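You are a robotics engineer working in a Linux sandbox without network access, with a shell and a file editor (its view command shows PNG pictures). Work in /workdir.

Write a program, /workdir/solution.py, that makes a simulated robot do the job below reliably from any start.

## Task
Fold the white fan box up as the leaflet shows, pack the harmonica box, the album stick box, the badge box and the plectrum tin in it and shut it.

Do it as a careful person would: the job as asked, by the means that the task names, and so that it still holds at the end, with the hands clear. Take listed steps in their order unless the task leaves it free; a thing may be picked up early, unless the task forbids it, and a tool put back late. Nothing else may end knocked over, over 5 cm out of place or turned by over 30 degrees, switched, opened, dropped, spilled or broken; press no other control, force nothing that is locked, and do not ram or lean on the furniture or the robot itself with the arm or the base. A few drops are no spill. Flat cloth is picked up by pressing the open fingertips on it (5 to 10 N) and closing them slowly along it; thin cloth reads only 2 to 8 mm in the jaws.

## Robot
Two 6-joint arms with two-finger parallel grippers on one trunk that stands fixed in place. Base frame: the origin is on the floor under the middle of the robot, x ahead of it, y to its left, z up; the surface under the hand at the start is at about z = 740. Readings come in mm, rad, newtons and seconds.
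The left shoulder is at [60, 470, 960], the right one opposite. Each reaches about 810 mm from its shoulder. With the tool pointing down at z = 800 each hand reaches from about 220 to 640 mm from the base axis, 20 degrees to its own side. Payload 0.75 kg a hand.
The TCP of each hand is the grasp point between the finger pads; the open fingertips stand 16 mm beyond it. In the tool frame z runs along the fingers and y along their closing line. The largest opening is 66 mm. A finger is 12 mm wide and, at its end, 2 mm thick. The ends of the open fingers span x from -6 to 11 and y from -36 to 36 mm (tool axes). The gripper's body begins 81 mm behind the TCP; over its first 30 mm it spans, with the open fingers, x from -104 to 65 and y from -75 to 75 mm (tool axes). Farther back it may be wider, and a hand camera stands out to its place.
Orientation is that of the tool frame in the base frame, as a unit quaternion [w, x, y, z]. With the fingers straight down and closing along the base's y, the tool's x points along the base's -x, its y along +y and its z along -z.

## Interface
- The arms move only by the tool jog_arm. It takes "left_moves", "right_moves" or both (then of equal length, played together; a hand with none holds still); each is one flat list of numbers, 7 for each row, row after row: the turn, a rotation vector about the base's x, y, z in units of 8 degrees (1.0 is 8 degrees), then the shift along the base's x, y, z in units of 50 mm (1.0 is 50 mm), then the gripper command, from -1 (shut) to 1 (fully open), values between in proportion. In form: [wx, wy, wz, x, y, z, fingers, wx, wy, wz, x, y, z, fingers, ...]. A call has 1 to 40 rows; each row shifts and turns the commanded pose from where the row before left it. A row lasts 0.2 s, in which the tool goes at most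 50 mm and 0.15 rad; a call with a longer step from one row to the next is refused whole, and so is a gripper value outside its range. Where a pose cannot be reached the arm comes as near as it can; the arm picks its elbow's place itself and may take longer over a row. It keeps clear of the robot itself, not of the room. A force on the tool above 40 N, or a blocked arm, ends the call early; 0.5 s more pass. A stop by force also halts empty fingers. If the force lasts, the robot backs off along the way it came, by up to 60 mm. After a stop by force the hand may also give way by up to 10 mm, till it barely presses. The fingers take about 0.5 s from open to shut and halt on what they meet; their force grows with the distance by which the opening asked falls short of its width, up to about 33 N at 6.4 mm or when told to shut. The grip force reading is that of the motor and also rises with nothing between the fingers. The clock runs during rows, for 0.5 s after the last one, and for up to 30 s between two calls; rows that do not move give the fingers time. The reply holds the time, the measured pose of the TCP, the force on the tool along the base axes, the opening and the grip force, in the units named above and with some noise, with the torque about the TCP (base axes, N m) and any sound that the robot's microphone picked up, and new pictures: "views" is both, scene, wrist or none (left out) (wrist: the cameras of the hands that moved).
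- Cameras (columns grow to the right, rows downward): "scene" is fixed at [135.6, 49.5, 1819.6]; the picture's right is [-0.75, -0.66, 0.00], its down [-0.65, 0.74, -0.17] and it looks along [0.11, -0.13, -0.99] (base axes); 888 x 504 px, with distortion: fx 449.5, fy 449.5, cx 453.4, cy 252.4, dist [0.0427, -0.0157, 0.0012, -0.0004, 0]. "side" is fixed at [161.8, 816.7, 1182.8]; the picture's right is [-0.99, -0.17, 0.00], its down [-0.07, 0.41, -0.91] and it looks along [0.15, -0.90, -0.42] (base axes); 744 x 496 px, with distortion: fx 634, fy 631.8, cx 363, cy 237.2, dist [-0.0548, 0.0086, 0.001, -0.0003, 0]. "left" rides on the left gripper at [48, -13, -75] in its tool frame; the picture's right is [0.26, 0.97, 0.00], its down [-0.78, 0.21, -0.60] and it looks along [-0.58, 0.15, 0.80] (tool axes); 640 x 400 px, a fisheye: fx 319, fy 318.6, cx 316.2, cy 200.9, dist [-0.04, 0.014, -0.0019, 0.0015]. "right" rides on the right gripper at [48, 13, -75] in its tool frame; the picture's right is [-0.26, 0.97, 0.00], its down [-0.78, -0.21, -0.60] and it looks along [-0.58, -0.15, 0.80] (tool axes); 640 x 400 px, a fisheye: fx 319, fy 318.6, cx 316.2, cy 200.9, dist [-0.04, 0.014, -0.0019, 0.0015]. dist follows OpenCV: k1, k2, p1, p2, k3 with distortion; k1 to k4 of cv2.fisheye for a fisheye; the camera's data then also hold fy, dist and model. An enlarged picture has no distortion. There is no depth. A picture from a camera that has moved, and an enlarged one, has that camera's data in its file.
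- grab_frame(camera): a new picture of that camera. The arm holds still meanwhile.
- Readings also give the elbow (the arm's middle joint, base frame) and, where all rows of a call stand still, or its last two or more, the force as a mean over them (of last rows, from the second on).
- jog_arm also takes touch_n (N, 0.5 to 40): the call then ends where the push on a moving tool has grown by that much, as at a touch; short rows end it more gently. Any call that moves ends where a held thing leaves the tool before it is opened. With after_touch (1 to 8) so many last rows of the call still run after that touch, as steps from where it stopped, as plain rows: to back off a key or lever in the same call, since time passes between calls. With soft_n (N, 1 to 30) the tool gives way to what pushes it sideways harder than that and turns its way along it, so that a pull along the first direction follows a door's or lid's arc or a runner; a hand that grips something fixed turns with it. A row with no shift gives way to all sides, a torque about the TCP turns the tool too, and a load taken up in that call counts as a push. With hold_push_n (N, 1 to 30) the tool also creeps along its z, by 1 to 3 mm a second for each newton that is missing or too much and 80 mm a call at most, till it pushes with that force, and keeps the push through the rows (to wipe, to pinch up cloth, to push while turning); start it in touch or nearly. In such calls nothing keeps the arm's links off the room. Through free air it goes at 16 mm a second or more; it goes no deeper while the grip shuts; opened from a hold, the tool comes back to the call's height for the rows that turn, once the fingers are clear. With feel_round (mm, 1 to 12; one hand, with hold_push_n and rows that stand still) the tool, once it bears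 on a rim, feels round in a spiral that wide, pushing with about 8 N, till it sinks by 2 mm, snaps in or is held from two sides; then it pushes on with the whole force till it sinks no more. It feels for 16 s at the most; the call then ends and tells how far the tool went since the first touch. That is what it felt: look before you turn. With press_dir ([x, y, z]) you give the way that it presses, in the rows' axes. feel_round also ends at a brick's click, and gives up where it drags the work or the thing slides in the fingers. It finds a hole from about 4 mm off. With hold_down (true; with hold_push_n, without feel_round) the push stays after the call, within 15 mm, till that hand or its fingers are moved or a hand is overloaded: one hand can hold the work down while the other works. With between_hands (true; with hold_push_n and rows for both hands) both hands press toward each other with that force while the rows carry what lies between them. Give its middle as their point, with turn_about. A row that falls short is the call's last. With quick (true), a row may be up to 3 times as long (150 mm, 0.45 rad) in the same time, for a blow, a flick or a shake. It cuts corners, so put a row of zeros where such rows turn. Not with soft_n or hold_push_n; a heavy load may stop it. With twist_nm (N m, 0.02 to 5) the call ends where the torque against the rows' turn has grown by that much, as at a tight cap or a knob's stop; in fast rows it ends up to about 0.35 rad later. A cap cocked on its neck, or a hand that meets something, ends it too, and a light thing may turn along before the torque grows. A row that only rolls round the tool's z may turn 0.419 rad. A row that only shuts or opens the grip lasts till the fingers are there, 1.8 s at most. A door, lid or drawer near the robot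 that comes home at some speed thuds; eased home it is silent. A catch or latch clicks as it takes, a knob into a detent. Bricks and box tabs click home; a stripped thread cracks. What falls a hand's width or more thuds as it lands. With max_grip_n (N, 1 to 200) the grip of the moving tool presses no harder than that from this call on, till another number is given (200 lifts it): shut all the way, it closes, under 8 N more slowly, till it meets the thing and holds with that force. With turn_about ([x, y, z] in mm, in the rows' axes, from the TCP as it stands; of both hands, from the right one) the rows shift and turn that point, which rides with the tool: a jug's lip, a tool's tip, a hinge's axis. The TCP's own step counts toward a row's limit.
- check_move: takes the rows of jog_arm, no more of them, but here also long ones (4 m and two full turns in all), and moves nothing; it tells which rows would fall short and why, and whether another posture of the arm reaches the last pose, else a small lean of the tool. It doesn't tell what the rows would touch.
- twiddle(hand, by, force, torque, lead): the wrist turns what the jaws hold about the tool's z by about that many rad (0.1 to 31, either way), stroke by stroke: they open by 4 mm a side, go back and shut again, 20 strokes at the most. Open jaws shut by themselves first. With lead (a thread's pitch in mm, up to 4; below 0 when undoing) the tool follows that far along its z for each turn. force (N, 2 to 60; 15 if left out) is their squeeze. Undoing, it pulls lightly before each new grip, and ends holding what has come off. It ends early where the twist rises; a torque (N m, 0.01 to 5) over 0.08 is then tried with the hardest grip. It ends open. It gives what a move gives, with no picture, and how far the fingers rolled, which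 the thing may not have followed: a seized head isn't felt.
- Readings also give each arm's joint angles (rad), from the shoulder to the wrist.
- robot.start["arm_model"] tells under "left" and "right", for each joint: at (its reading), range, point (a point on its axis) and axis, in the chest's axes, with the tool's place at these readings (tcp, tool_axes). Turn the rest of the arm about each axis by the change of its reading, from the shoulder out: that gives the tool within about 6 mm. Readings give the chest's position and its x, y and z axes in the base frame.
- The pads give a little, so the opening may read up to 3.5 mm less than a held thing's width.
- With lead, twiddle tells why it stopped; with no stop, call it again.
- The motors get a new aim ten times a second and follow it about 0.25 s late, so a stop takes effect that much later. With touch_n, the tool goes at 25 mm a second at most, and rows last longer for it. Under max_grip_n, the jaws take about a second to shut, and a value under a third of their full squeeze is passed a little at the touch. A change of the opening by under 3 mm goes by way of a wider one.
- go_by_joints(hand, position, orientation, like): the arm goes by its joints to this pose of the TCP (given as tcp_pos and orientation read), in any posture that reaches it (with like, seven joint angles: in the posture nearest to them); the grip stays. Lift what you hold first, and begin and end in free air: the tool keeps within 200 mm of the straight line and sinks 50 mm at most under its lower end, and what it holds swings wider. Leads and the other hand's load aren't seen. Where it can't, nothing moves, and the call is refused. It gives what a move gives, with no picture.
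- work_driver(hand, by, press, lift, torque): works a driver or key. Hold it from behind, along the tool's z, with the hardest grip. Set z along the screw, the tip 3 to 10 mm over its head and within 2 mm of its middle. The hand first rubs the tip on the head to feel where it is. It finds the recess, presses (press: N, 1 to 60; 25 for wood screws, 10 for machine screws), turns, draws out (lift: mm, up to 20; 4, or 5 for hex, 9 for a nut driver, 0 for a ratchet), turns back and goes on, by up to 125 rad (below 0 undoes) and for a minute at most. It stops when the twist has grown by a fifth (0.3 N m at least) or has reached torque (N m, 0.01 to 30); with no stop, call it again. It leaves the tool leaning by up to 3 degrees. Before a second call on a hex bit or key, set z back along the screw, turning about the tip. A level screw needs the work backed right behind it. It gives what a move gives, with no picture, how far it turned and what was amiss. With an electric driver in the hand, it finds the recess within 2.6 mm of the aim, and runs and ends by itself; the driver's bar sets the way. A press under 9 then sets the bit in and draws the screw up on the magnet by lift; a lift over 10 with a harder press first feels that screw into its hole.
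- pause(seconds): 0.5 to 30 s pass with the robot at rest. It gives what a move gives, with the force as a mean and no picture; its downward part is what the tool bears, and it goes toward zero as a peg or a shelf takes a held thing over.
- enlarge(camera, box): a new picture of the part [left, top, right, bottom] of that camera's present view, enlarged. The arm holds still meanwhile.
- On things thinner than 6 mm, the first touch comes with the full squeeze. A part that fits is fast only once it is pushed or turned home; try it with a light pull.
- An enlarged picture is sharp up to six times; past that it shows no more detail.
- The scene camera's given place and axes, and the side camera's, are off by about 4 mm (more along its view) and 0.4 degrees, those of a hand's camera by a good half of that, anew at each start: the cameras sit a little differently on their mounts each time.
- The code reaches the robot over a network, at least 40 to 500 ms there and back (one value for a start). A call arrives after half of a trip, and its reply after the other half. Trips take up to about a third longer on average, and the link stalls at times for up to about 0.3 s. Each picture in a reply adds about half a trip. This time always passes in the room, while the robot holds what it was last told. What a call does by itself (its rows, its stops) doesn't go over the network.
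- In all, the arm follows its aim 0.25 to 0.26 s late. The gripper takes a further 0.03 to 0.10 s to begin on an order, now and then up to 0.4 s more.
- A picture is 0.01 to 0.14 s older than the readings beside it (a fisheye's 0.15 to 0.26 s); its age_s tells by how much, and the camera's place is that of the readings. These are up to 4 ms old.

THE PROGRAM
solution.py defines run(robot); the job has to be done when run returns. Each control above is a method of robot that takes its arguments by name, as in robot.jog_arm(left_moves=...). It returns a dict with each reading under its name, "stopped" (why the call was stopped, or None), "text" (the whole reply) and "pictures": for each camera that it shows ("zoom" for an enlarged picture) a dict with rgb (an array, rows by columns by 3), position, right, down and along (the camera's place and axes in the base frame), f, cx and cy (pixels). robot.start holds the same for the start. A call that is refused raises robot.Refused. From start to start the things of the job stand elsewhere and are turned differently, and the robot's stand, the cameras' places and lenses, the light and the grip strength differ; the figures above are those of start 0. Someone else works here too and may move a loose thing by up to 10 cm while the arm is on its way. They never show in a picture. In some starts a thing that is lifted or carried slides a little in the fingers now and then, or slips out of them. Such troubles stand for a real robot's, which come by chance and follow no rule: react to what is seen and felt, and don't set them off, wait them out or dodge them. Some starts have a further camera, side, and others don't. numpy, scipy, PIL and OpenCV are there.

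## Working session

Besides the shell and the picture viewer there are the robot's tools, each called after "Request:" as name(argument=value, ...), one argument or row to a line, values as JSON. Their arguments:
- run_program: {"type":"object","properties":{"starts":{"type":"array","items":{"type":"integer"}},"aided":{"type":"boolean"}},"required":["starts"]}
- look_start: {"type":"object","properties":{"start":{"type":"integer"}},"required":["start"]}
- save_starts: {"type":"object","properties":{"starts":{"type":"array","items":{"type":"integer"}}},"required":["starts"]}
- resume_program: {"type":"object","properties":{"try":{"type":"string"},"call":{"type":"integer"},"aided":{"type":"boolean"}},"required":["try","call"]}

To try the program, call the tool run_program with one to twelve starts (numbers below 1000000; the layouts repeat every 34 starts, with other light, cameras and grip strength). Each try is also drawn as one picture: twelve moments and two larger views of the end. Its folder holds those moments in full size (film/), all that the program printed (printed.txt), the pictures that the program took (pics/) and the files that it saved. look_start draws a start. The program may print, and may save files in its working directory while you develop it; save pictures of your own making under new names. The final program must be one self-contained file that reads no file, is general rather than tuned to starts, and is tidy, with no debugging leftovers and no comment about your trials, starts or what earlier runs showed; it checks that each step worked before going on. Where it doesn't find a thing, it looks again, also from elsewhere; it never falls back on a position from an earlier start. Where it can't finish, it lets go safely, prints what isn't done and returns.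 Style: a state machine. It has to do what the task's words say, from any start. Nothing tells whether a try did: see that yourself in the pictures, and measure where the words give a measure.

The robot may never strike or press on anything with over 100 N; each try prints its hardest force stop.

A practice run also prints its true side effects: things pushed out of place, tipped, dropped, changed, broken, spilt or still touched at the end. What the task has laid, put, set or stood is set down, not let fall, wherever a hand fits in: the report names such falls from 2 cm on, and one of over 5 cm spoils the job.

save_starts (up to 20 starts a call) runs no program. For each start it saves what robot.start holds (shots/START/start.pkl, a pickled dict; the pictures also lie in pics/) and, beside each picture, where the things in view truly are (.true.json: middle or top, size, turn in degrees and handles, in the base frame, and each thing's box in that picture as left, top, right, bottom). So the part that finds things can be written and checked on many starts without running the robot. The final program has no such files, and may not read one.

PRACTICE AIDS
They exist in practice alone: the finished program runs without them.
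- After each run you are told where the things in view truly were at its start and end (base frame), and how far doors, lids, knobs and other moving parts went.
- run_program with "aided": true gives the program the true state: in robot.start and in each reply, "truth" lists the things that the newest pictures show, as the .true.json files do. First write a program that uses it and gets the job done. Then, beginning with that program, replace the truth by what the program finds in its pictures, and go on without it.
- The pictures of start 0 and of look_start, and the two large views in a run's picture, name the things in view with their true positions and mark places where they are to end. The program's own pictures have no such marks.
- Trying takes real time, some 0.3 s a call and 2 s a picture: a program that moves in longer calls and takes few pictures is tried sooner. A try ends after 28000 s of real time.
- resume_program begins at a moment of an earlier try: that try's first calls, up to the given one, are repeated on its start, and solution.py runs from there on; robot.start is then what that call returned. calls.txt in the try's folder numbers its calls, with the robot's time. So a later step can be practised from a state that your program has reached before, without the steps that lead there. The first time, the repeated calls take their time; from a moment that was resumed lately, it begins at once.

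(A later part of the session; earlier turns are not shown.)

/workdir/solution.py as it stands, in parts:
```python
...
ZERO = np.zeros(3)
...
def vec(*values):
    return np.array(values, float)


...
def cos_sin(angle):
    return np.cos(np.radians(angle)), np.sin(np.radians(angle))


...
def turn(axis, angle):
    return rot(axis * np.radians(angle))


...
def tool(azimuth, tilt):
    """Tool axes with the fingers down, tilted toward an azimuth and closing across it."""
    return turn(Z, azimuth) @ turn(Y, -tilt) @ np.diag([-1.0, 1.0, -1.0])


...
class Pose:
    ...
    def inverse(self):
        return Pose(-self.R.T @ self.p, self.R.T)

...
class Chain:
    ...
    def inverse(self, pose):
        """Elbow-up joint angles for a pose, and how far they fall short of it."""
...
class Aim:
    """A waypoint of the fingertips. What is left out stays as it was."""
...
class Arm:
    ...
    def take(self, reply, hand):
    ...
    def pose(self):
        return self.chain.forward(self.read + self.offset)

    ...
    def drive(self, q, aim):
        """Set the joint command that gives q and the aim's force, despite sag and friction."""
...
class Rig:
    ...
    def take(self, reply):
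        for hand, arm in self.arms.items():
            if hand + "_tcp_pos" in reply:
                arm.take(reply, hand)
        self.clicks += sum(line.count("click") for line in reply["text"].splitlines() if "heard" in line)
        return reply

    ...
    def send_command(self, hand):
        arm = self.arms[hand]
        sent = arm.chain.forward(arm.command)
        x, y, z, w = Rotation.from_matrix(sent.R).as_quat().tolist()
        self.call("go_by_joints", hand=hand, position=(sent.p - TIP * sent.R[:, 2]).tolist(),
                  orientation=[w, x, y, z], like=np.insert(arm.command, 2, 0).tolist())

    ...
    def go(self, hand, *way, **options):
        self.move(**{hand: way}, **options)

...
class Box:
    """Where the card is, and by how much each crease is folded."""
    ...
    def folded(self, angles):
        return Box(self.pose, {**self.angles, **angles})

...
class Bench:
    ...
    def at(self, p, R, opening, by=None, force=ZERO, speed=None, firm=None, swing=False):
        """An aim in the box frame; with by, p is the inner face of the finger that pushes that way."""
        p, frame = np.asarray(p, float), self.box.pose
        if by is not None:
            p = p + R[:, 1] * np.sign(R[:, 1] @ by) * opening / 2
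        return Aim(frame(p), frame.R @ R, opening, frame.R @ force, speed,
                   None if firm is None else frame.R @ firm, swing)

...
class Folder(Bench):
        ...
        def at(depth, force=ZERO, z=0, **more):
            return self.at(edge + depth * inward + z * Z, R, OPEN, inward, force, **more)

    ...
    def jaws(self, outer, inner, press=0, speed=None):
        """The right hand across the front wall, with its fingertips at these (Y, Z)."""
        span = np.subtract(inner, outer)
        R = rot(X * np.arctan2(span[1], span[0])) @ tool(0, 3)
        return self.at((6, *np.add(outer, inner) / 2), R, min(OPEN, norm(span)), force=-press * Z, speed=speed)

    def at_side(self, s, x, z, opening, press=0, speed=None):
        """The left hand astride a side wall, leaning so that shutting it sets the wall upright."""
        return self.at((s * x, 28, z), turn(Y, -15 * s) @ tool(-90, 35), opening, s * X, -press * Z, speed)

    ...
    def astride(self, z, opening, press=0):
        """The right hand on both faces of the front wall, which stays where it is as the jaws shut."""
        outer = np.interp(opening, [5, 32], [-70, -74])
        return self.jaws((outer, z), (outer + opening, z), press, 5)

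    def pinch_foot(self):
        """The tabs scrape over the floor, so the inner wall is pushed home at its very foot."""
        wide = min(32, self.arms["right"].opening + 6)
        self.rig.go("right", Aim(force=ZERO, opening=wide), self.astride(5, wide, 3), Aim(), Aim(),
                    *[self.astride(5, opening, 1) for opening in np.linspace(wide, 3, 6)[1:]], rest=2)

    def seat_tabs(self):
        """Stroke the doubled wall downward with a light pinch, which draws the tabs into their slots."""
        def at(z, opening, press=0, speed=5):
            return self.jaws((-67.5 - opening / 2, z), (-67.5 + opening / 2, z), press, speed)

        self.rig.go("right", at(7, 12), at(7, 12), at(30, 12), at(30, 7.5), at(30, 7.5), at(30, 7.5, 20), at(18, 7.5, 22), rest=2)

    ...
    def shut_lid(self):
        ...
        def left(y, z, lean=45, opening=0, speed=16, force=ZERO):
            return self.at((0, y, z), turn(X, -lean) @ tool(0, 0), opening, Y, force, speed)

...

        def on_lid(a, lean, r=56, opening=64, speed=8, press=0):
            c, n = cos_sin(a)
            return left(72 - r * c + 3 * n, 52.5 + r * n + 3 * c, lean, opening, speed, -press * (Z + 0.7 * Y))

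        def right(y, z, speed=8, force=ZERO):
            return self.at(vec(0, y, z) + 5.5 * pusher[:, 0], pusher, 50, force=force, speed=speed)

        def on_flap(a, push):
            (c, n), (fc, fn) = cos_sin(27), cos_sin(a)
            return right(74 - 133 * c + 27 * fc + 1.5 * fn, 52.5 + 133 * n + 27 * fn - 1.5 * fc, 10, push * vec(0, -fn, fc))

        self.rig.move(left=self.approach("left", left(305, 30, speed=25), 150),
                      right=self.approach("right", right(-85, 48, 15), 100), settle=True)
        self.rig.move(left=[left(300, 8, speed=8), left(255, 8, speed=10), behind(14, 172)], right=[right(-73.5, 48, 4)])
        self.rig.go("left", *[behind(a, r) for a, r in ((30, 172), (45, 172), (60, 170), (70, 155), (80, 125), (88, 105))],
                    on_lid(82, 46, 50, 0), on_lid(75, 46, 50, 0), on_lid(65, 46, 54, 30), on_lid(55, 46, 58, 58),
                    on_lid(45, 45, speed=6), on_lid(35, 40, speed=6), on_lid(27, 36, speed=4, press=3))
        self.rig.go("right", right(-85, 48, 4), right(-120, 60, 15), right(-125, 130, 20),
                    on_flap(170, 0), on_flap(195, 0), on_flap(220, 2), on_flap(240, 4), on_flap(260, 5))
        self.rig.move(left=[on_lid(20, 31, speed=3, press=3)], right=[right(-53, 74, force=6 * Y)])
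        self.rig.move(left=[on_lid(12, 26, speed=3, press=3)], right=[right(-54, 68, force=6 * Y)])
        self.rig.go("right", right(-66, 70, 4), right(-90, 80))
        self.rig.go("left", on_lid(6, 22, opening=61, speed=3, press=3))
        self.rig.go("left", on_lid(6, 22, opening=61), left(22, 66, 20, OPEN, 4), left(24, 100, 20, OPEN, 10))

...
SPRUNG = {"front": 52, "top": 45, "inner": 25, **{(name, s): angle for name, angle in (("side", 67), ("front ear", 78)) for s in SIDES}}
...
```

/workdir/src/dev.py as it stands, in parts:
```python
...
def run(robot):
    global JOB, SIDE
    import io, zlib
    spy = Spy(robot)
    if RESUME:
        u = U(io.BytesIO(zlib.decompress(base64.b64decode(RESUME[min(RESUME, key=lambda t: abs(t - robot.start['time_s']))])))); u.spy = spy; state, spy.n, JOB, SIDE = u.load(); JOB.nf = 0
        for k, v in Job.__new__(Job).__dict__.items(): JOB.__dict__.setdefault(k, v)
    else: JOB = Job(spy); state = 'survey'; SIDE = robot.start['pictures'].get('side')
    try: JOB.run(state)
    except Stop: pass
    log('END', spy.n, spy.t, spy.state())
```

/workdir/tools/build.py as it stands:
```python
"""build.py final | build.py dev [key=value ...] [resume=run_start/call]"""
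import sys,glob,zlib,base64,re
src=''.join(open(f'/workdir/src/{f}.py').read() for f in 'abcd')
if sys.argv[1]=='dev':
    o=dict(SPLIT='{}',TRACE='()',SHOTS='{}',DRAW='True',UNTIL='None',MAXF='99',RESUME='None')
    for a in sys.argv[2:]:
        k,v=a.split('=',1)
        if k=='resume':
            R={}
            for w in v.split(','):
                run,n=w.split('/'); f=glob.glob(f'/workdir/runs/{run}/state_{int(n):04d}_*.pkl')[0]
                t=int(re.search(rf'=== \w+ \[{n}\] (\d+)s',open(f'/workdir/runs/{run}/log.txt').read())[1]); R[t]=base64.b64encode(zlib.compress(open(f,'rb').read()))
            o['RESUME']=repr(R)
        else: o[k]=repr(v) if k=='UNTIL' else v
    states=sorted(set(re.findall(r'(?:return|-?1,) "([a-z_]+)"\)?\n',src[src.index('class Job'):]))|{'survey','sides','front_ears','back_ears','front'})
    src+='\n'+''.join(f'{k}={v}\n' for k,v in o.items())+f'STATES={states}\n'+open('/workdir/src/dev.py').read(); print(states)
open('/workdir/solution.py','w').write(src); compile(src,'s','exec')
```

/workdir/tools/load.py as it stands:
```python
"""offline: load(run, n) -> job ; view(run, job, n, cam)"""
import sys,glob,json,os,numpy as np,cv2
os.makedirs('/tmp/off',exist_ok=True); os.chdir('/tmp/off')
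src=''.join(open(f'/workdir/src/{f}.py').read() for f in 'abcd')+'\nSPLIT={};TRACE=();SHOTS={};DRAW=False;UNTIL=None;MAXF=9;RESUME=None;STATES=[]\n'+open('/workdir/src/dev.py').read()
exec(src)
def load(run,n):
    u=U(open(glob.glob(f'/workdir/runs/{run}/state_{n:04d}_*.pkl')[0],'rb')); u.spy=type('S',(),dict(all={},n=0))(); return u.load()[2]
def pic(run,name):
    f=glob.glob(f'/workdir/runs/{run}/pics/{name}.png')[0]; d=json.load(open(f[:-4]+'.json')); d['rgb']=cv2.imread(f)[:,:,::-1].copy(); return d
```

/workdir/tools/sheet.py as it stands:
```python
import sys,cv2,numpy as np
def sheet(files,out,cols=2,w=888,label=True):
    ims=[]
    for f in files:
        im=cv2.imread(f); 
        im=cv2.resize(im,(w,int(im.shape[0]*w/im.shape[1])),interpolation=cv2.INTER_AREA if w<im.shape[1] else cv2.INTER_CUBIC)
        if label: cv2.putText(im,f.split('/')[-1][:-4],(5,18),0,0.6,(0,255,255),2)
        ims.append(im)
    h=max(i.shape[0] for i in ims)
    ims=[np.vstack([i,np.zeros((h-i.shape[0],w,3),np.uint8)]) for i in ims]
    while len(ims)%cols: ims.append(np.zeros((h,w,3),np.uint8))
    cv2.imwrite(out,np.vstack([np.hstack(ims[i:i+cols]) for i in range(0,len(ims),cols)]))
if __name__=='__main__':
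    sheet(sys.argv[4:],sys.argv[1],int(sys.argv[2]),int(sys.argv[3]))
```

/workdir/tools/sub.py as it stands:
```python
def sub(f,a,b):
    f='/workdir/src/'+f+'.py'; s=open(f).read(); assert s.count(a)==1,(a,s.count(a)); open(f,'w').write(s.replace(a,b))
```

Request:
resume_program(
  try="064_start17",
  call=143,
  aided=true,
)

```text
start 17: the program ran to its end; ended at 311 s after 75 calls; force stops 0; side effects: none; picture: runs/066_start17/film.png
truly, at the start (base frame, mm): white fan box middle [412.0, -29.0, 750.0], turned 0.0 degrees; harmonica box middle [530.0, 324.0, 760.0], turned 35.0 degrees; white fan box inside top [412.0, -27.0, 752.0], turned 0.0 degrees; album stick box middle [305.0, -240.0, 758.0], turned -167.0 degrees; badge box middle [343.0, -362.0, 758.0], turned -151.0 degrees; plectrum tin middle [290.0, 321.0, 758.0], turned 70.0 degrees; white fan box left front ear middle [297.0, -126.0, 750.0], turned to -0.0 degrees (shut 90.0, open 0.0); white fan box front wall middle [412.0, -126.0, 750.0], turned to -0.0 degrees (shut 90.0, open 0.0); white fan box lid middle [412.0, 161.0, 750.0], turned to 0.0 degrees (shut 90.0, open 0.0); white fan box wall top middle [412.0, -155.0, 750.0], turned to -0.0 degrees (shut 90.0, open 0.0); white fan box left lid wing middle [308.0, 164.0, 750.0], turned to 0.0 degrees (shut 90.0, open 0.0); white fan box inner wall middle [412.0, -183.0, 750.0], turned to -0.0 degrees (shut 90.0, open 0.0); white fan box lid flap middle [412.0, 248.0, 750.0], turned to 0.0 degrees (shut 90.0, open 0.0); white fan box left side middle [297.0, -29.0, 750.0], turned to 0.0 degrees (shut 90.0, open 0.0); white fan box back wall middle [412.0, 69.0, 750.0], turned to -0.0 degrees (shut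 90.0, open 0.0); white fan box left back ear middle [298.0, 68.0, 750.0], turned to 0.0 degrees (shut 90.0, open 0.0)
truly, at the end (base frame, mm): white fan box middle [407.0, -73.0, 750.0], turned 0.0 degrees; harmonica box middle [530.0, 324.0, 760.0], turned 35.0 degrees; white fan box inside top [407.0, -71.0, 752.0], turned 0.0 degrees; album stick box middle [446.0, -339.0, 758.0], turned 180.0 degrees; badge box middle [343.0, -362.0, 758.0], turned -151.0 degrees; plectrum tin middle [290.0, 321.0, 758.0], turned 70.0 degrees; white fan box wall top middle [408.0, -142.0, 802.0], turned to 82.5 degrees (shut 90.0, open 0.0); white fan box inner wall middle [408.0, -138.0, 777.0], turned to 96.6 degrees (shut 90.0, open 0.0); white fan box front wall middle [408.0, -145.0, 776.0], turned to 89.5 degrees (shut 90.0, open 0.0); white fan box left front ear middle [348.0, -142.0, 777.0], turned to 89.6 degrees (shut 90.0, open 0.0); white fan box right front ear middle [468.0, -141.0, 777.0], turned to 89.6 degrees (shut 90.0, open 0.0); white fan box left side middle [318.0, -74.0, 776.0], turned to 88.9 degrees (shut 90.0, open 0.0); white fan box right side middle [497.0, -72.0, 776.0], turned to 88.9 degrees (shut 90.0, open 0.0); white fan box left back ear middle [337.0, 15.0, 776.0], turned to 43.4 degrees (shut 90.0, open 0.0); white fan box right back ear middle [476.0, 16.0, 776.0], turned to 45.8 degrees (shut 90.0, open 0.0); white fan box back wall middle [407.0, 24.0, 750.0], turned to 0.0 degrees (shut 90.0, open 0.0)
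truly, parts that move: white fan box left front ear turns from 90 (shut) to 0 (open) degrees: -0 at the start, -1.1 to 134.4 on the way, 89.6 at the end; white fan box front wall turns from 90 (shut) to 0 (open) degrees: -0 at the start, -0 to 98.6 on the way, 89.5 at the end; white fan box lid turns from 90 (shut) to 0 (open) degrees: 0 at the start, -0.2 to 0 on the way, 0 at the end; white fan box wall top turns from 90 (shut) to 0 (open) degrees: -0 at the start, -0 to 98.3 on the way, 82.5 at the end; white fan box left lid wing turns from 90 (shut) to 0 (open) degrees: 0 at the start, 0 to 0 on the way, 0 at the end; white fan box inner wall turns from 90 (shut) to 0 (open) degrees: -0 at the start, -0.7 to 108.8 on the way, 96.6 at the end; white fan box lid flap turns from 90 (shut) to 0 (open) degrees: 0 at the start, 0 to 0 on the way, 0 at the end; white fan box left side turns from 90 (shut) to 0 (open) degrees: 0 at the start, 0 to 90.5 on the way, 88.9 at the end
```

Request:
resume_program(
  try="064_start10",
  call=325,
  aided=true,
)

```text
start 10: the program ran to its end; ended at 672 s after 35 calls; force stops 0; side effects: none; picture: runs/067_start10/film.png
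truly, at the start (base frame, mm): white fan box middle [412.0, -79.0, 750.0], turned 0.0 degrees; harmonica box middle [516.0, 343.0, 760.0], turned 159.0 degrees; white fan box inside top [412.0, -77.0, 752.0], turned 0.0 degrees; album stick box middle [450.0, -363.0, 758.0], turned 125.0 degrees; badge box middle [258.0, -253.0, 758.0], turned 36.0 degrees; plectrum tin middle [316.0, 269.0, 758.0], turned 77.0 degrees; white fan box wall top middle [412.0, -205.0, 750.0], turned to -0.0 degrees (shut 90.0, open 0.0); white fan box front wall middle [412.0, -176.0, 750.0], turned to -0.0 degrees (shut 90.0, open 0.0); white fan box inner wall middle [412.0, -233.0, 750.0], turned to -0.0 degrees (shut 90.0, open 0.0); white fan box left front ear middle [297.0, -176.0, 750.0], turned to -0.0 degrees (shut 90.0, open 0.0); white fan box left side middle [297.0, -79.0, 750.0], turned to 0.0 degrees (shut 90.0, open 0.0); white fan box right front ear middle [526.0, -176.0, 750.0], turned to -0.0 degrees (shut 90.0, open 0.0); white fan box left lid wing middle [308.0, 114.0, 750.0], turned to 0.0 degrees (shut 90.0, open 0.0); white fan box left back ear middle [298.0, 18.0, 750.0], turned to 0.0 degrees (shut 90.0, open 0.0); packing project board middle [397.0, -20.0, 744.0], turned -90.0 degrees; white fan box right side middle [527.0, -79.0, 750.0], turned to 0.0 degrees (shut 90.0, open 0.0)
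truly, at the end (base frame, mm): white fan box middle [404.0, -95.0, 750.0], turned 2.0 degrees; harmonica box middle [412.0, -46.0, 763.0], turned -177.0 degrees; white fan box inside top [404.0, -94.0, 752.0], turned 2.0 degrees; album stick box middle [401.0, -114.0, 761.0], turned -89.0 degrees; badge box middle [353.0, -108.0, 761.0], turned 2.0 degrees; plectrum tin middle [463.0, -110.0, 761.0], turned 146.0 degrees; white fan box left side middle [315.0, -98.0, 776.0], turned to 88.8 degrees (shut 90.0, open 0.0); white fan box left front ear middle [346.0, -165.0, 777.0], turned to 89.6 degrees (shut 90.0, open 0.0); white fan box left lid wing middle [316.0, -11.0, 859.0], turned to 86.5 degrees (shut 90.0, open 0.0); white fan box wall top middle [406.0, -164.0, 802.0], turned to 82.9 degrees (shut 90.0, open 0.0); white fan box left back ear middle [341.0, -29.0, 777.0], turned to 89.3 degrees (shut 90.0, open 0.0); white fan box front wall middle [406.0, -167.0, 776.0], turned to 89.5 degrees (shut 90.0, open 0.0); white fan box inner wall middle [406.0, -160.0, 777.0], turned to 96.3 degrees (shut 90.0, open 0.0); white fan box lid flap middle [402.0, -3.0, 937.0], turned to 46.2 degrees (shut 90.0, open 0.0); white fan box lid middle [401.0, 11.0, 856.0], turned to 40.1 degrees (shut 90.0, open 0.0); white fan box right front ear middle [467.0, -162.0, 777.0], turned to 89.6 degrees (shut 90.0, open 0.0)
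truly, parts that move: white fan box wall top turns from 90 (shut) to 0 (open) degrees: -0 at the start, -0 to 82.9 on the way, 82.9 at the end; white fan box front wall turns from 90 (shut) to 0 (open) degrees: -0 at the start, -0 to 90.5 on the way, 89.5 at the end; white fan box inner wall turns from 90 (shut) to 0 (open) degrees: -0 at the start, -0 to 96.3 on the way, 96.3 at the end; white fan box left front ear turns from 90 (shut) to 0 (open) degrees: -0 at the start, -0 to 89.6 on the way, 89.6 at the end; white fan box left side turns from 90 (shut) to 0 (open) degrees: 0 at the start, 0 to 89 on the way, 88.8 at the end; white fan box right front ear turns from 90 (shut) to 0 (open) degrees: -0 at the start, -0 to 89.7 on the way, 89.6 at the end; white fan box left lid wing turns from 90 (shut) to 0 (open) degrees: 0 at the start, 0 to 87.1 on the way, 86.5 at the end; white fan box left back ear turns from 90 (shut) to 0 (open) degrees: 0 at the start, 0 to 92.6 on the way, 89.3 at the end
shut: the lid has sprung open again
fault shut the lid has sprung open again
```

```bash
cd /workdir; grep -E 'true|shut_lid|===|FAULT|look|press_lid' runs/067_start10/log.txt | sed -E 's/lfe=90 |rfe=90 |ls=89 |wt=83 |fw=90 |iw=96 //g' | cut -c1-150 | head -42; echo; grep -E 'true|roll_front.* r |pinch|seat|free|===|FAULT|look|heard|STOP' runs/066_start17/log.txt | sed -E 's/(lbe|rbe|llw|lf|bw|l)=[0-9]+ ?//g' | cut -c1-130 | head -70
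```

```text
=== shut [325] 0s
[326] look [402.8 -91.3] 0.1 back=99 flap=90 lid=69 101/0.88 100/0.87 91/0.32 106/0.42 80/0.27 60/0.20 cpu 0.7
      true [399.0, -86.0, 750.0] 1.0 t0 llw=86 lf=50 lbe=92 l=36 rfe=90
[327] 600s shut_lid:1221 l [  0.6 304.5  30.3] err [ 0.6 -0.5  0.3] F [-1.2  0.1  1.4] w 0.3 g 24.9
[327] 600s shut_lid:1221 r [ -0.2 -89.6  42.8] err [-0.2 -0.7 -1.3] F [-1.2 -0.1  1.6] w 50.8 g 0.1
[328] 603s shut_lid:1223 l [ -0.1 240.9  39. ] err [-0.1  1.3  0.3] F [ 0.3  0.  -1. ] w 0.3 g 25.1
[328] 603s shut_lid:1223 r [ -0.1 -75.5  44.8] err [-0.1  1.9  0.7] F [-1.6 -1.5  0.3] w 50.8 g 0.0
[329] 610s shut_lid:1224 l [ 0.8 47.3 70.5] err [ 0.8 -2.   8.7] F [-3.3  6.1 10.5] w 63.3 g 0.1
[330] 615s shut_lid:1227 r [ -2.7 -59.9  76.7] err [-2.7 -5.3 -5.9] F [-3.4 -8.6 -1.7] w 51.1 g 0.2
[331] 616s shut_lid:1229 l [ 2.1 46.1 70.4] err [ 2.1 -1.8 12.5] F [-6.  12.1 13.2] w 63.6 g 0.1
[331] 616s shut_lid:1229 r [ -1.7 -59.1  66.6] err [-1.7 -2.2 -3.5] F [ 1.6 -6.4 -2.3] w 51.0 g 0.3
[332] 617s shut_lid:1230 l [ 4.1 44.  70.4] err [ 4.1 -2.6 17.3] F [-6.6 12.4 17. ] w 63.2 g 0.1
[332] 617s shut_lid:1230 r [ -0.  -63.   60.3] err [-0.  -5.1 -3.8] F [ 2.6 -6.7 -3.5] w 51.0 g 0.4
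[333] 619s shut_lid:1231 r [  0.1 -93.8  76.6] err [0.1 0.1 0.5] F [ 2.1  1.  -1.9] w 51.0 g 0.0
[334] 621s shut_lid:1232 l [ 2.7 42.8 57.7] err [ 2.7 -2.1  7.7] F [-2.4  5.   6.7] w 61.7 g 3.0
[335] 623s shut_lid:1233 l [ 1.  56.4 87.2] err [ 1.   1.3 -1.5] F [ 1.5 -1.1 -1.2] w 65.9 g 0.0
[340] look [404.7 -96.3] 0.6 back=49 flap=49 lid=39 91/0.37 86/0.55 160/0.62 160/0.62 80/0.24 64/0.19 cpu 0.6
      true [402.0, -92.0, 750.0] 1.0 t0 llw=86 lbe=92 lf=46 l=40 rfe=90
FAULT the lid has sprung open again
=== shut [344] 635s
[345] look [404.7 -96.3] 0.6 back=49 flap=49 lid=39 100/0.67 88/0.55 159/0.62 158/0.61 81/0.27 64/0.20 cpu 0.6
      true [402.0, -92.0, 750.0] 1.0 t0 llw=86 lbe=92 lf=46 l=40 rfe=90
[346] 642s shut_lid:1221 l [  2.9 304.2  30.2] err [ 2.9 -0.8  0.2] F [-1.4 -0.4  1.6] w 0.0 g 25.3
[346] 642s shut_lid:1221 r [ -0.5 -88.8  43.9] err [-0.5  0.1 -0.2] F [-1.9 -0.9  0.8] w 51.0 g 0.0
[347] 644s shut_lid:1223 l [ -0.7 241.6  37.7] err [-0.7  2.  -1. ] F [-1.   1.2 -1.2] w 0.0 g 25.2
[347] 644s shut_lid:1223 r [  0.4 -76.6  44. ] err [ 0.4  0.8 -0.1] F [-2.1 -1.2  1.4] w 51.0 g 0.0
[348] 651s shut_lid:1224 l [-0.5 44.4 74.5] err [-0.5 -5.  12.7] F [-2.7  4.4 11.4] w 62.7 g 0.0
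[349] 656s shut_lid:1227 r [ -3.7 -57.8  77.9] err [-3.7 -3.2 -4.8] F [-5.2 -8.6 -1.7] w 51.3 g 1.1
[350] 657s shut_lid:1229 l [ 0.7 46.8 71.4] err [ 0.7 -1.1 13.4] F [-4.2 11.7 14.2] w 63.8 g 0.0
[350] 657s shut_lid:1229 r [ -2.5 -59.2  65.7] err [-2.5 -2.3 -4.4] F [ 0.3 -6.9 -1.6] w 50.8 g 0.3
[351] 658s shut_lid:1230 l [ 3.1 45.5 70.8] err [ 3.1 -1.1 17.8] F [-7.3 14.1 17.7] w 63.3 g 0.1
[351] 658s shut_lid:1230 r [ -0.2 -63.2  60.2] err [-0.2 -5.3 -3.9] F [ 0.  -8.7 -0.3] w 50.8 g 0.1
[352] 660s shut_lid:1231 r [  0.  -93.5  74.5] err [ 0.   0.4 -1.6] F [ 3.2  1.6 -2.2] w 50.8 g 0.0
[353] 661s shut_lid:1232 l [ 3.5 39.2 67.1] err [ 3.5 -5.7 17.2] F [-1.5  2.9 13.6] w 63.0 g 0.1
[354] 664s shut_lid:1233 l [-0.9 57.8 83.9] err [-0.9  2.8 -4.8] F [ 0.1  0.2 -1.2] w 66.0 g 0.0
[359] look [407.4 -99.7] 1.2 back=49 flap=49 lid=39 93/0.38 33/0.19 155/0.60 156/0.60 81/0.27 63/0.24 cpu 0.7
      true [404.0, -95.0, 750.0] 2.0 t0 llw=86 lbe=89 lf=46 l=40 rfe=90
FAULT the lid has sprung open again
      true [404.0, -95.0, 750.0] 2.0 t0 llw=86 lbe=89 lf=46 l=40 rfe=90

=== roll [143] 0s
[144] 240s roll_front:1073 r [   6.4 -165.5   55.6] err [0.4 0.  0.6] F [-2.4  0.2 -0.3] w 43.2 g 0.1
      true [404.0, -78.0, 750.0] 0.0 t0 wt=37 fw=33 rs=57 ls=57 rfe=61
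[147] 242s roll_front:1074 r [   6.1 -107.    57.5] err [ 0.1 -1.5 -1.5] F [-3.1 -1.8  2.1] w 43.1 g 0.1
      true [404.0, -78.0, 750.0] 0.0 t0 iw=2 wt=59 fw=52 rfe=69 lfe=69 rs=57
[150] 244s roll_front:1074 r [  6.3 -80.7  58.1] err [ 0.3 -0.7 -0.9] F [-2.7 -2.4  1.8] w 43.1 g 0.0
      true [404.0, -78.0, 750.0] 0.0 t0 wt=61 iw=3 fw=71 rfe=91 lfe=90 rs=57
[153] 246s roll_front:1074 r [  6.6 -63.4  54.5] err [ 0.6 -2.4  0.5] F [-2.4 -4.2  2.4] w 49.3 g 0.1
      true [404.0, -78.0, 750.0] 0.0 t0 wt=61 iw=4 fw=84 rfe=107 lfe=107 rs=59
[156] 247s roll_front:1074 r [  7.  -55.9  52.8] err [ 1.  -2.9  3.3] F [-0.8 -3.1  0.9] w 53.7 g 0.0
      true [404.0, -78.0, 750.0] 0.0 t0 wt=60 iw=4 fw=92 rfe=121 lfe=121 rs=62
[159] 248s roll_front:1074 r [  7.2 -50.   51.1] err [1.2 1.  4.6] F [-1.8 -3.   4.8] w 54.7 g 0.5
      true [404.0, -78.0, 750.0] 0.0 t0 wt=60 iw=4 fw=98 rfe=133 lfe=133 rs=67
      true [404.0, -78.0, 750.0] 0.0 t0 wt=60 iw=4 rs=67 fw=99 rfe=135 lfe=134 ls=68
      true [403.0, -74.0, 750.0] 0.0 t0 wt=70 iw=5 rs=87 fw=91 rfe=94 lfe=130 ls=69
      true [403.0, -74.0, 750.0] 0.0 t0 wt=70 iw=5 ls=70 fw=91 rfe=94 lfe=130 rs=87
      true [402.0, -73.0, 750.0] 0.0 t0 wt=71 iw=5 ls=87 fw=90 rfe=94 lfe=93 rs=87
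[171] look [403.2 -75.3] 0.2 s-=88 s+=87 fe+=88 fe-=88 be+=46 be-=44 front=89 top=69 inner=7 217/0.82 217/0.82 cpu 0.4
      true [402.0, -73.0, 750.0] 0.0 t0 wt=71 iw=5 ls=87 fw=90 rfe=94 lfe=93 rs=87
[172] 270s roll_front:1081 r [  7.6 -53.   41.6] err [ 1.6 -3.   0.1] F [-1.1 -1.4  3.6] w 54.2 g 1.0
      true [402.0, -74.0, 750.0] 0.0 t0 wt=83 iw=9 fw=89 ls=88 rfe=93 lfe=92 rs=88
[175] 271s roll_front:1081 r [  6.9 -52.2  32. ] err [ 0.9 -1.7  1. ] F [-0.7 -2.   4.5] w 48.4 g 0.1
      true [402.0, -74.0, 750.0] 0.0 t0 wt=97 iw=15 fw=91 ls=90 rfe=94 lfe=94 rs=90
[178] 272s roll_front:1081 r [  4.6 -52.6  21. ] err [-1.4  1.4  1. ] F [-1.1 -1.6  3.5] w 40.9 g 2.3
      true [402.0, -74.0, 750.0] 0.0 t0 iw=34 wt=98 fw=91 ls=90 rfe=93 lfe=93 rs=90
  STOP stopped in row 2 (right hand): the held thing left the tool; the commanded pose is now the measured one []
[183] 276s roll_front:1087 r [  4.8 -55.7  12.8] err [-1.2  1.3  0.8] F [-2.4 -2.8  4.4] w 33.8 g 1.6
      true [402.0, -74.0, 750.0] 0.0 t0 iw=48 fw=90 wt=98 ls=90 rfe=90 lfe=90 rs=90
[186] 277s roll_front:1087 r [  3.  -57.4   1.4] err [-3.   0.6 -3.6] F [1.2 1.3 2.4] w 32.4 g 1.2
      true [403.0, -73.0, 750.0] 1.0 t0 iw=57 fw=90 wt=97 ls=90 lfe=90 rfe=90 rs=90
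[189] 278s pinch_foot:1105 r [  2.8 -57.5   1.4] err [-3.2  0.5 -3.6] F [-0.6  0.4  3.7] w 32.4 g 0.5
      true [403.0, -73.0, 750.0] 1.0 t0 iw=57 fw=90 wt=97 ls=90 lfe=90 rfe=90 rs=90
[192] 280s pinch_foot:1105 r [  2.8 -57.5   1.3] err [-3.2  0.5 -3.7] F [-0.2  0.6  3.4] w 32.4 g 0.0
      true [403.0, -74.0, 750.0] 1.0 t0 iw=57 fw=90 wt=97 ls=90 lfe=90 rfe=90 rs=90
[195] 281s pinch_foot:1105 r [  3.4 -60.7   1.8] err [-2.6  1.4 -3.2] F [ 2.6  5.1 -2.6] w 23.5 g 15.0
      true [403.0, -74.0, 750.0] 1.0 t0 iw=74 fw=89 wt=89 ls=89 lfe=90 rfe=90 rs=89
[198] 282s pinch_foot:1105 r [  4.1 -66.6   2.3] err [-1.9 -0.5 -2.7] F [ 2.1  3.3 -0.7] w 10.3 g 13.4
      true [404.0, -73.0, 750.0] 1.0 t0 fw=90 iw=109 wt=70 ls=88 lfe=90 rfe=90 rs=88
[201] 284s pinch_foot:1105 r [  4.2 -67.9   2.2] err [-1.8  0.6 -2.8] F [ 3.1  4.9 -0.4] w 8.5 g 25.0
      true [404.0, -73.0, 751.0] 1.0 t0 fw=90 iw=108 wt=72 ls=88 lfe=90 rfe=90 rs=88
   heard: click, click
[204] 289s seat_tabs:1113 r [ -0.2 -69.5   7.1] err [ -6.2  -2.  -10.9] F [ 4.2  4.  10.8] w 9.4 g 9.2
      true [404.0, -75.0, 750.0] 0.0 t0 fw=90 iw=98 wt=83 ls=89 lfe=90 rfe=90 rs=89
[209] 298s free_front:1134 r [  3.6 -65.8  88.9] err [-2.4  1.7 -1.1] F [-0.7 -0.4 -2. ] w 60.2 g 0.1
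      true [407.0, -75.0, 751.0] 0.0 t0 wt=82 iw=97 fw=90 lfe=90 rfe=90 ls=89 rs=89 
[214] look [408.1 -76.4] 0.3 s-=89 s+=89 fe+=90 fe-=90 be+=47 be-=44 front=88 top=95 inner=94 293/0.76 297/0.75 186/0.53 207/0.56 
      true [407.0, -75.0, 751.0] 0.0 t0 lfe=90 ls=89 wt=82 fw=90 iw=97
=== lock [214] 301s
[215] look [408.3 -76.3] 0.3 s-=89 s+=89 fe+=90 fe-=90 be+=47 be-=44 front=88 top=91 inner=90 298/0.76 289/0.82 219/0.54 202/0.55 
      true [407.0, -75.0, 751.0] 0.0 t0 lfe=90 ls=89 wt=82 fw=90 iw=97
=== tuck [218] 310s
```

```bash
cd /workdir; ls runs/064_start17/film; python3 tools/build.py dev MAXF=0 SPLIT="{'shut_lid':1}" SHOTS="{'shut_lid':('side',(0,40,60),120)}" resume=064_start10/325
```

```text
00_0s.png
01_23s.png
02_49s.png
03_56s.png
04_68s.png
05_91s.png
06_119s.png
07_149s.png
08_190s.png
09_241s.png
10_301s.png
11_357s.png
['back', 'back_ears', 'calibrate', 'clear', 'front', 'front_ears', 'lock', 'pack', 'plan', 'roll', 'shut', 'sides', 'survey', 'tuck', 'wings']
```

Request:
resume_program(
  try="064_start10",
  call=325,
  aided=true,
)

```text
start 10: the program ran to its end; ended at 672 s after 111 calls; force stops 0; side effects: none; picture: runs/068_start10/film.png
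truly, at the start (base frame, mm): white fan box middle [412.0, -79.0, 750.0], turned 0.0 degrees; harmonica box middle [516.0, 343.0, 760.0], turned 159.0 degrees; white fan box inside top [412.0, -77.0, 752.0], turned 0.0 degrees; album stick box middle [450.0, -363.0, 758.0], turned 125.0 degrees; badge box middle [258.0, -253.0, 758.0], turned 36.0 degrees; plectrum tin middle [316.0, 269.0, 758.0], turned 77.0 degrees; white fan box wall top middle [412.0, -205.0, 750.0], turned to -0.0 degrees (shut 90.0, open 0.0); white fan box front wall middle [412.0, -176.0, 750.0], turned to -0.0 degrees (shut 90.0, open 0.0); white fan box inner wall middle [412.0, -233.0, 750.0], turned to -0.0 degrees (shut 90.0, open 0.0); white fan box left front ear middle [297.0, -176.0, 750.0], turned to -0.0 degrees (shut 90.0, open 0.0); white fan box left side middle [297.0, -79.0, 750.0], turned to 0.0 degrees (shut 90.0, open 0.0); white fan box right front ear middle [526.0, -176.0, 750.0], turned to -0.0 degrees (shut 90.0, open 0.0); white fan box left lid wing middle [308.0, 114.0, 750.0], turned to 0.0 degrees (shut 90.0, open 0.0); white fan box left back ear middle [298.0, 18.0, 750.0], turned to 0.0 degrees (shut 90.0, open 0.0); packing project board middle [397.0, -20.0, 744.0], turned -90.0 degrees; white fan box right side middle [527.0, -79.0, 750.0], turned to 0.0 degrees (shut 90.0, open 0.0)
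truly, at the end (base frame, mm): album stick box middle [396.0, -109.0, 761.0], turned -90.0 degrees; badge box middle [348.0, -101.0, 761.0], turned 1.0 degrees; white fan box left side middle [310.0, -91.0, 776.0], turned to 89.3 degrees (shut 90.0, open 0.0); white fan box left front ear middle [340.0, -159.0, 776.0], turned to 89.6 degrees (shut 90.0, open 0.0); white fan box left lid wing middle [314.0, -87.0, 782.0], turned to 87.8 degrees (shut 90.0, open 0.0); white fan box wall top middle [400.0, -158.0, 802.0], turned to 82.9 degrees (shut 90.0, open 0.0); white fan box lid flap middle [400.0, -149.0, 781.0], turned to 87.3 degrees (shut 90.0, open 0.0); white fan box front wall middle [401.0, -161.0, 776.0], turned to 89.5 degrees (shut 90.0, open 0.0); white fan box inner wall middle [400.0, -154.0, 777.0], turned to 96.3 degrees (shut 90.0, open 0.0); white fan box left back ear middle [338.0, -22.0, 776.0], turned to 89.7 degrees (shut 90.0, open 0.0); white fan box lid middle [399.0, -82.0, 802.0], turned to 92.4 degrees (shut 90.0, open 0.0); white fan box back wall middle [398.0, -17.0, 776.0], turned to 87.5 degrees (shut 90.0, open 0.0); packing project board middle [397.0, -20.0, 744.0], turned -90.0 degrees
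truly, parts that move: white fan box wall top turns from 90 (shut) to 0 (open) degrees: -0 at the start, -0 to 82.9 on the way, 82.9 at the end; white fan box front wall turns from 90 (shut) to 0 (open) degrees: -0 at the start, -0 to 89.5 on the way, 89.5 at the end; white fan box inner wall turns from 90 (shut) to 0 (open) degrees: -0 at the start, -0 to 96.3 on the way, 96.3 at the end; white fan box left front ear turns from 90 (shut) to 0 (open) degrees: -0 at the start, -0 to 89.6 on the way, 89.6 at the end; white fan box left side turns from 90 (shut) to 0 (open) degrees: 0 at the start, 0 to 89.3 on the way, 89.3 at the end; white fan box right front ear turns from 90 (shut) to 0 (open) degrees: -0 at the start, -0 to 89.7 on the way, 89.7 at the end; white fan box left lid wing turns from 90 (shut) to 0 (open) degrees: 0 at the start, 0 to 87.8 on the way, 87.8 at the end; white fan box left back ear turns from 90 (shut) to 0 (open) degrees: 0 at the start, 0 to 92.2 on the way, 89.7 at the end
The box is folded, packed and shut.
```

```bash
cd /workdir; grep -E 'true|shut_lid.* l |===|FAULT|look|press_lid' runs/068_start10/log.txt | sed -E 's/lfe=9. |rfe=9.|ls=89 |wt=83 |fw=90 |iw=96 //g' | cut -c1-130 | sed -n '12,42p'; ls runs/068_start10/pics | grep zoom.png | sed -n '9,20p' | tr '\n' ' '; python3 tools/sheet.py /tmp/s.png 4 450 $(ls runs/068_start10/pics/*zoom.png | sed -n '10,17p')
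```

```text
[339] 608s shut_lid:1224 l [ -0.5 222.9  82.9] err [-0.5  0.5 -0.5] F [-1.4  0.4 -1.6] w 0.3 g 25.0
      true [399.0, -86.0, 750.0] 1.0 t0 l=36 rs=89 lf=50 bw=48 rlw=85 llw=86
[342] 609s shut_lid:1224 l [  0.1 196.3 118.3] err [ 0.1  0.6 -1.2] F [ 0.1  0.4 -1.8] w 0.3 g 25.7
      true [399.0, -86.0, 750.0] 1.0 t0 l=36 lf=50 rs=89 rlw=85 llw=86 bw=48
[345] 611s shut_lid:1224 l [ -2.1 161.2 143. ] err [-2.1  1.6 -2.7] F [-2.4  2.4 -0.2] w 0.3 g 24.9
      true [399.0, -86.0, 750.0] 1.0 t0 lf=50 l=36 llw=86 rlw=85 rs=89 bw=48
[348] 612s shut_lid:1224 l [ -1.3 129.5 142.4] err [-1.3  1.7 -2.2] F [-3.   1.8 -0.3] w 0.3 g 25.1
      true [399.0, -86.0, 750.0] 1.0 t0 lf=50 l=36 rlw=85 llw=86 rs=89 bw=48
[351] 614s shut_lid:1224 l [  0.3  99.2 121.8] err [ 0.3  2.5 -0.8] F [-2.2  2.8  0.9] w 0.3 g 24.6
      true [399.0, -86.0, 750.0] 1.0 t0 l=40 lf=50 rlw=85 llw=86 bw=55 rs=89 lbe=92
[354] 615s shut_lid:1224 l [  0.8  81.5 105.5] err [0.8 2.9 0.6] F [-2.4  2.1  0.9] w 0.3 g 24.9
      true [399.0, -86.0, 750.0] 1.0 t0 l=47 lf=50 rlw=85 bw=61 llw=86 lbe=92 rs=89
[357] 617s shut_lid:1224 l [  1.3  71.2 101.9] err [ 1.3  3.2 -0.6] F [-2.7  3.2  1.5] w 0.3 g 24.7
      true [399.0, -86.0, 750.0] 1.0 t0 l=47 bw=67 lf=50 rlw=85 llw=86 lbe=92 rs=89
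[360] 618s shut_lid:1224 l [  1.5  64.1 100.8] err [ 1.5  2.1 -0.7] F [-1.5  3.3  1.7] w 0.3 g 25.2
      true [399.0, -86.0, 750.0] 1.0 t0 l=47 bw=71 lf=50 rlw=85 llw=86 lbe=92 rs=89
[363] 619s shut_lid:1224 l [ 0.2 63.4 91.2] err [ 0.2  1.1 -0.7] F [ 1.  -0.2  2.1] w 30.2 g 0.1
      true [399.0, -87.0, 750.0] 1.0 t0 l=50 bw=74 rlw=85 llw=86 lbe=92 lf=50 rs=89
[366] 621s shut_lid:1224 l [-0.8 64.6 78.8] err [-0.8  3.3 -2.1] F [-0.8  2.6  1.5] w 58.2 g 0.5
      true [399.0, -88.0, 750.0] 1.0 t0 l=53 bw=78 lbe=92 rlw=85 llw=86 lf=50 rs=89
[369] 622s shut_lid:1224 l [-0.1 57.  74.4] err [-0.1 -0.2  2.8] F [-4.7  3.7  4.2] w 64.0 g 0.1
      true [399.0, -88.0, 750.0] 1.0 t0 l=52 bw=83 lbe=92 rlw=85 lf=50 llw=86 rs=89
[372] 624s shut_lid:1224 l [ 0.4 50.7 72.3] err [ 0.4 -1.7  5.8] F [-3.8  3.8  5.6] w 64.2 g 0.0
      true [399.0, -88.0, 750.0] 1.0 t0 l=52 bw=89 lf=50 lbe=92 rlw=86 llw=86 rs=89
[375] 625s shut_lid:1224 l [-0.8 48.9 60.1] err [-0.8 -0.5 -1.6] F [-2.2  3.5  2.3] w 64.6 g 0.9
      true [399.0, -88.0, 750.0] 1.0 t0 l=63 bw=90 lf=50 lbe=92 rlw=87 llw=87 rs=89
      true [399.0, -88.0, 750.0] 1.0 t0 l=63 bw=90 lf=50 lbe=92 rlw=87 llw=87 rs=89
      true [399.0, -88.0, 750.0] 1.0 t0 l=63 bw=90 lbe=92 lf=50 rlw=87 llw=87 rs=89
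      true [399.0, -88.0, 750.0] 1.0 t0 l=63 bw=90 lbe=92 lf=50 rlw=87 llw=87 rs=89 iw=96
      true [399.0, -88.0, 750.0] 1.0 t0 lf=50 l=63 bw=90 lbe=92 rlw=87 llw=87 rs=89
      true [399.0, -88.0, 750.0] 1.0 t0 lf=51 l=63 bw=90 lbe=92 rlw=87 llw=87 rs=89
398_zoom.png 401_zoom.png 404_zoom.png 407_zoom.png 410_zoom.png 413_zoom.png 416_zoom.png 419_zoom.png 422_zoom.png 425_zoom.png 428_zoom.png 431_zoom.png 
```

View /tmp/s.png

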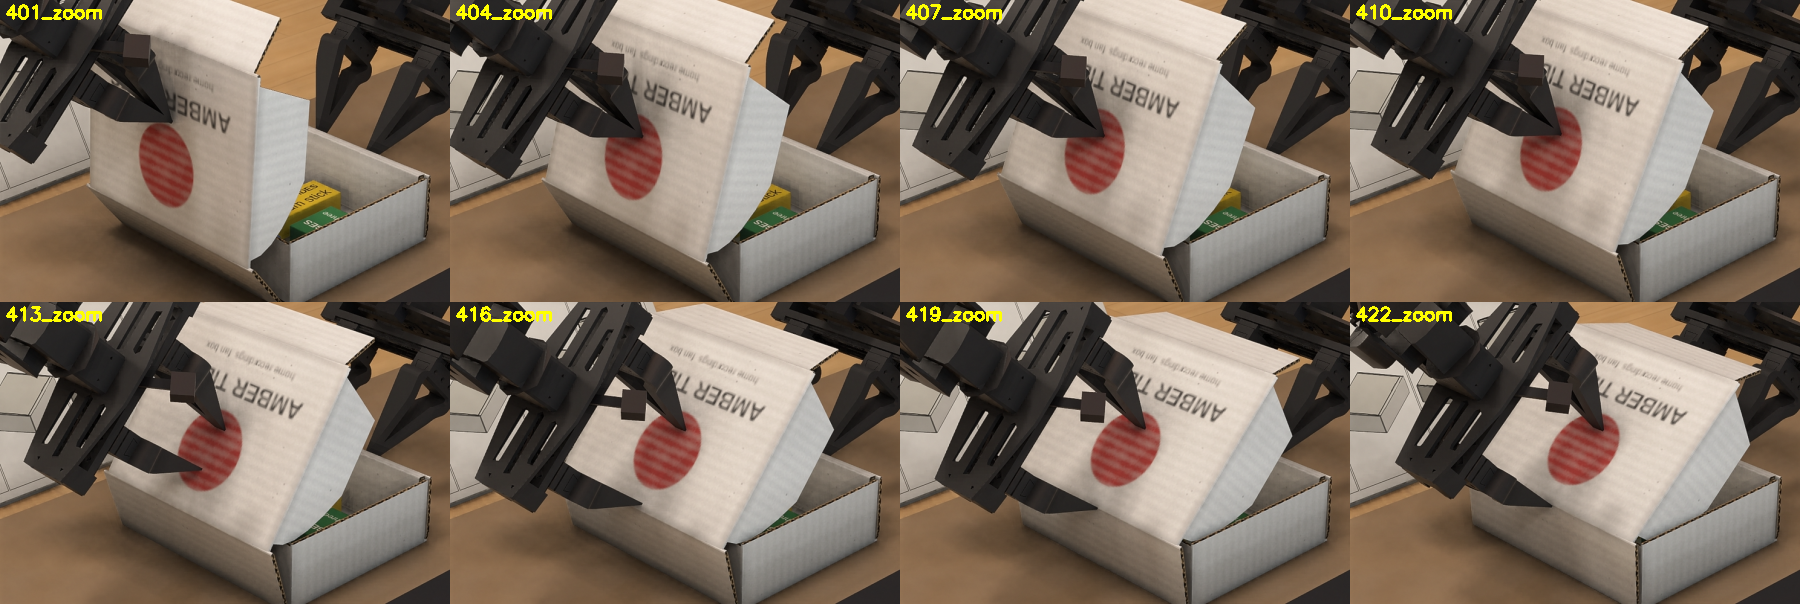

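```bash
cd /workdir; cat > /tmp/e.py <<'E'
exec(open('tools/sub.py').read())
sub('c','''                    on_lid(82, 46, 50, 0), on_lid(75, 46, 50, 0), on_lid(65, 46, 54, 30), on_lid(55, 46, 58, 58),
                    on_lid(45, 45, speed=6), on_lid(35, 40, speed=6), on_lid(27, 36, speed=4, press=3))
''','''                    left(78, 100, 62, 0), left(78, 100, 62, 30), left(78, 100, 62, 64), at_back(100, 62), at_back(74, 62), rest=1)
        self.rig.go("left", *[at_back(74, lean, 3) for lean in (58, 54, 50, 46, 42, 39)], on_lid(27, 36, speed=4, press=3))
''')
sub('c','''        def right(y, z, speed=8, force=ZERO):
''','''        def at_back(y, lean, push=0):
            return self.at((0, y, 42), turn(X, -lean) @ tool(0, 0), 64, -Y, -push * Y, 6)

        def right(y, z, speed=8, force=ZERO):
''')
sub('c','''        def on_lid(a, lean, r=56, opening=64, speed=8, press=0):
            c, n = cos_sin(a)
            return left(72 - r * c + 3 * n, 52.5 + r * n + 3 * c, lean, opening, speed, -press * (Z + 0.7 * Y))
''','''        def on_lid(a, lean, opening=64, speed=8, press=0):
            c, n = cos_sin(a)
            return left(72 - 56 * c + 3 * n, 52.5 + 56 * n + 3 * c, lean, opening, speed, -press * (Z + 0.7 * Y))
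''')
sub('c','''    def seat_tabs(self):''','''    def rock_pinch(self):
        """Where the tabs have jammed on the floor, tipping the shut jaws lifts the inner wall off it."""
        width = self.arms["right"].opening
        self.rig.go("right", *[replace(self.jaws((-72, 4), (-72 + width * c, 4 + width * n), 2), opening=3)
                               for c, n in map(cos_sin, (0, 4, 8, 12, 14))], rest=1)
        self.rig.go("right", self.astride(5, 3, 1), rest=1)

    def seat_tabs(self):''')
s=open('src/dev.py').read()
s=s.replace("    try: JOB.run(state)\n","    try: HOOK(JOB) if 'HOOK' in globals() else JOB.run(state)\n"); open('src/dev.py','w').write(s)
E
python3 /tmp/e.py
cat > /tmp/t.py <<'E'
exec(open('/workdir/tools/load.py').read())
J=load('064_start10',325)
for y0 in (-115,-90,-65):
  J.box.pose.p[1]=y0
  for y,lean in((108,62),(74,62),(74,50),(74,39)):
    a=J.at((0,y,42),turn(X,-lean)@tool(0,0),64,-Y); q,s=J.arms['left'].chain.inverse(a); print(y0,y,lean,q.round(2).tolist(),round(s,1))
E
python3 /tmp/t.py
python3 tools/build.py dev TRACE="('rock_pinch','seat_tabs','pinch_foot','HOOK')" SPLIT="{'rock_pinch':1}" SHOTS="{'rock_pinch':('side',(0,-40,30),100),'HOOK':('side',(0,-40,30),100)}" resume=064_start17/143
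cat >> solution.py <<'E'

def HOOK(J):
    J.rig.take(J.rig.robot.start); J.rig.robot.n = 157
    J.box = Box(Pose(vec(400.7, -73.2, J.box.pose.p[2]), turn(Z, 0.5)), J.box.angles).folded(SPRUNG)
    for hand, aim in (("left", J.at_side(-1, 84, 6, 16, 12)), ("right", J.astride(5, 3, 1))):
        arm = J.arms[hand]; arm.q = arm.loaded = arm.read + arm.offset; arm.drive(arm.chain.inverse(aim)[0], aim); J.rig.send_command(hand)
    J.resting = set()
    J.rig.go("right", Aim())
    for k in range(3):
        if J.arms["right"].opening > 14: J.rock_pinch()
        if J.arms["right"].opening < 14: J.seat_tabs()
        if J.arms["right"].opening < 10.2: break
        J.pinch_foot()
E
```

```text
-115 108 62 [0.72, 0.75, 1.63, 1.72, 0.73, -0.69] 0.1
-115 74 62 [0.78, 0.81, 1.51, 1.69, 0.68, -0.6] 0.1
-115 74 50 [0.82, 0.8, 1.39, 1.2, 0.59, -0.1] 0.1
-115 74 39 [0.86, 0.83, 1.23, 0.72, 0.66, 0.38] 0.1
-90 108 62 [0.68, 0.72, 1.71, 1.73, 0.77, -0.75] 0.1
-90 74 62 [0.74, 0.77, 1.6, 1.72, 0.72, -0.67] 0.1
-90 74 50 [0.78, 0.75, 1.49, 1.27, 0.6, -0.21] 0.1
-90 74 39 [0.83, 0.77, 1.35, 0.79, 0.64, 0.28] 0.1
-65 108 62 [0.63, 0.69, 1.78, 1.73, 0.8, -0.8] 0.1
-65 74 62 [0.7, 0.73, 1.68, 1.73, 0.75, -0.73] 0.1
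-65 74 50 [0.75, 0.7, 1.58, 1.32, 0.62, -0.3] 0.1
-65 74 39 [0.8, 0.71, 1.46, 0.85, 0.63, 0.18] 0.1
['back', 'back_ears', 'calibrate', 'clear', 'front', 'front_ears', 'lock', 'pack', 'plan', 'roll', 'shut', 'sides', 'survey', 'tuck', 'wings']
```

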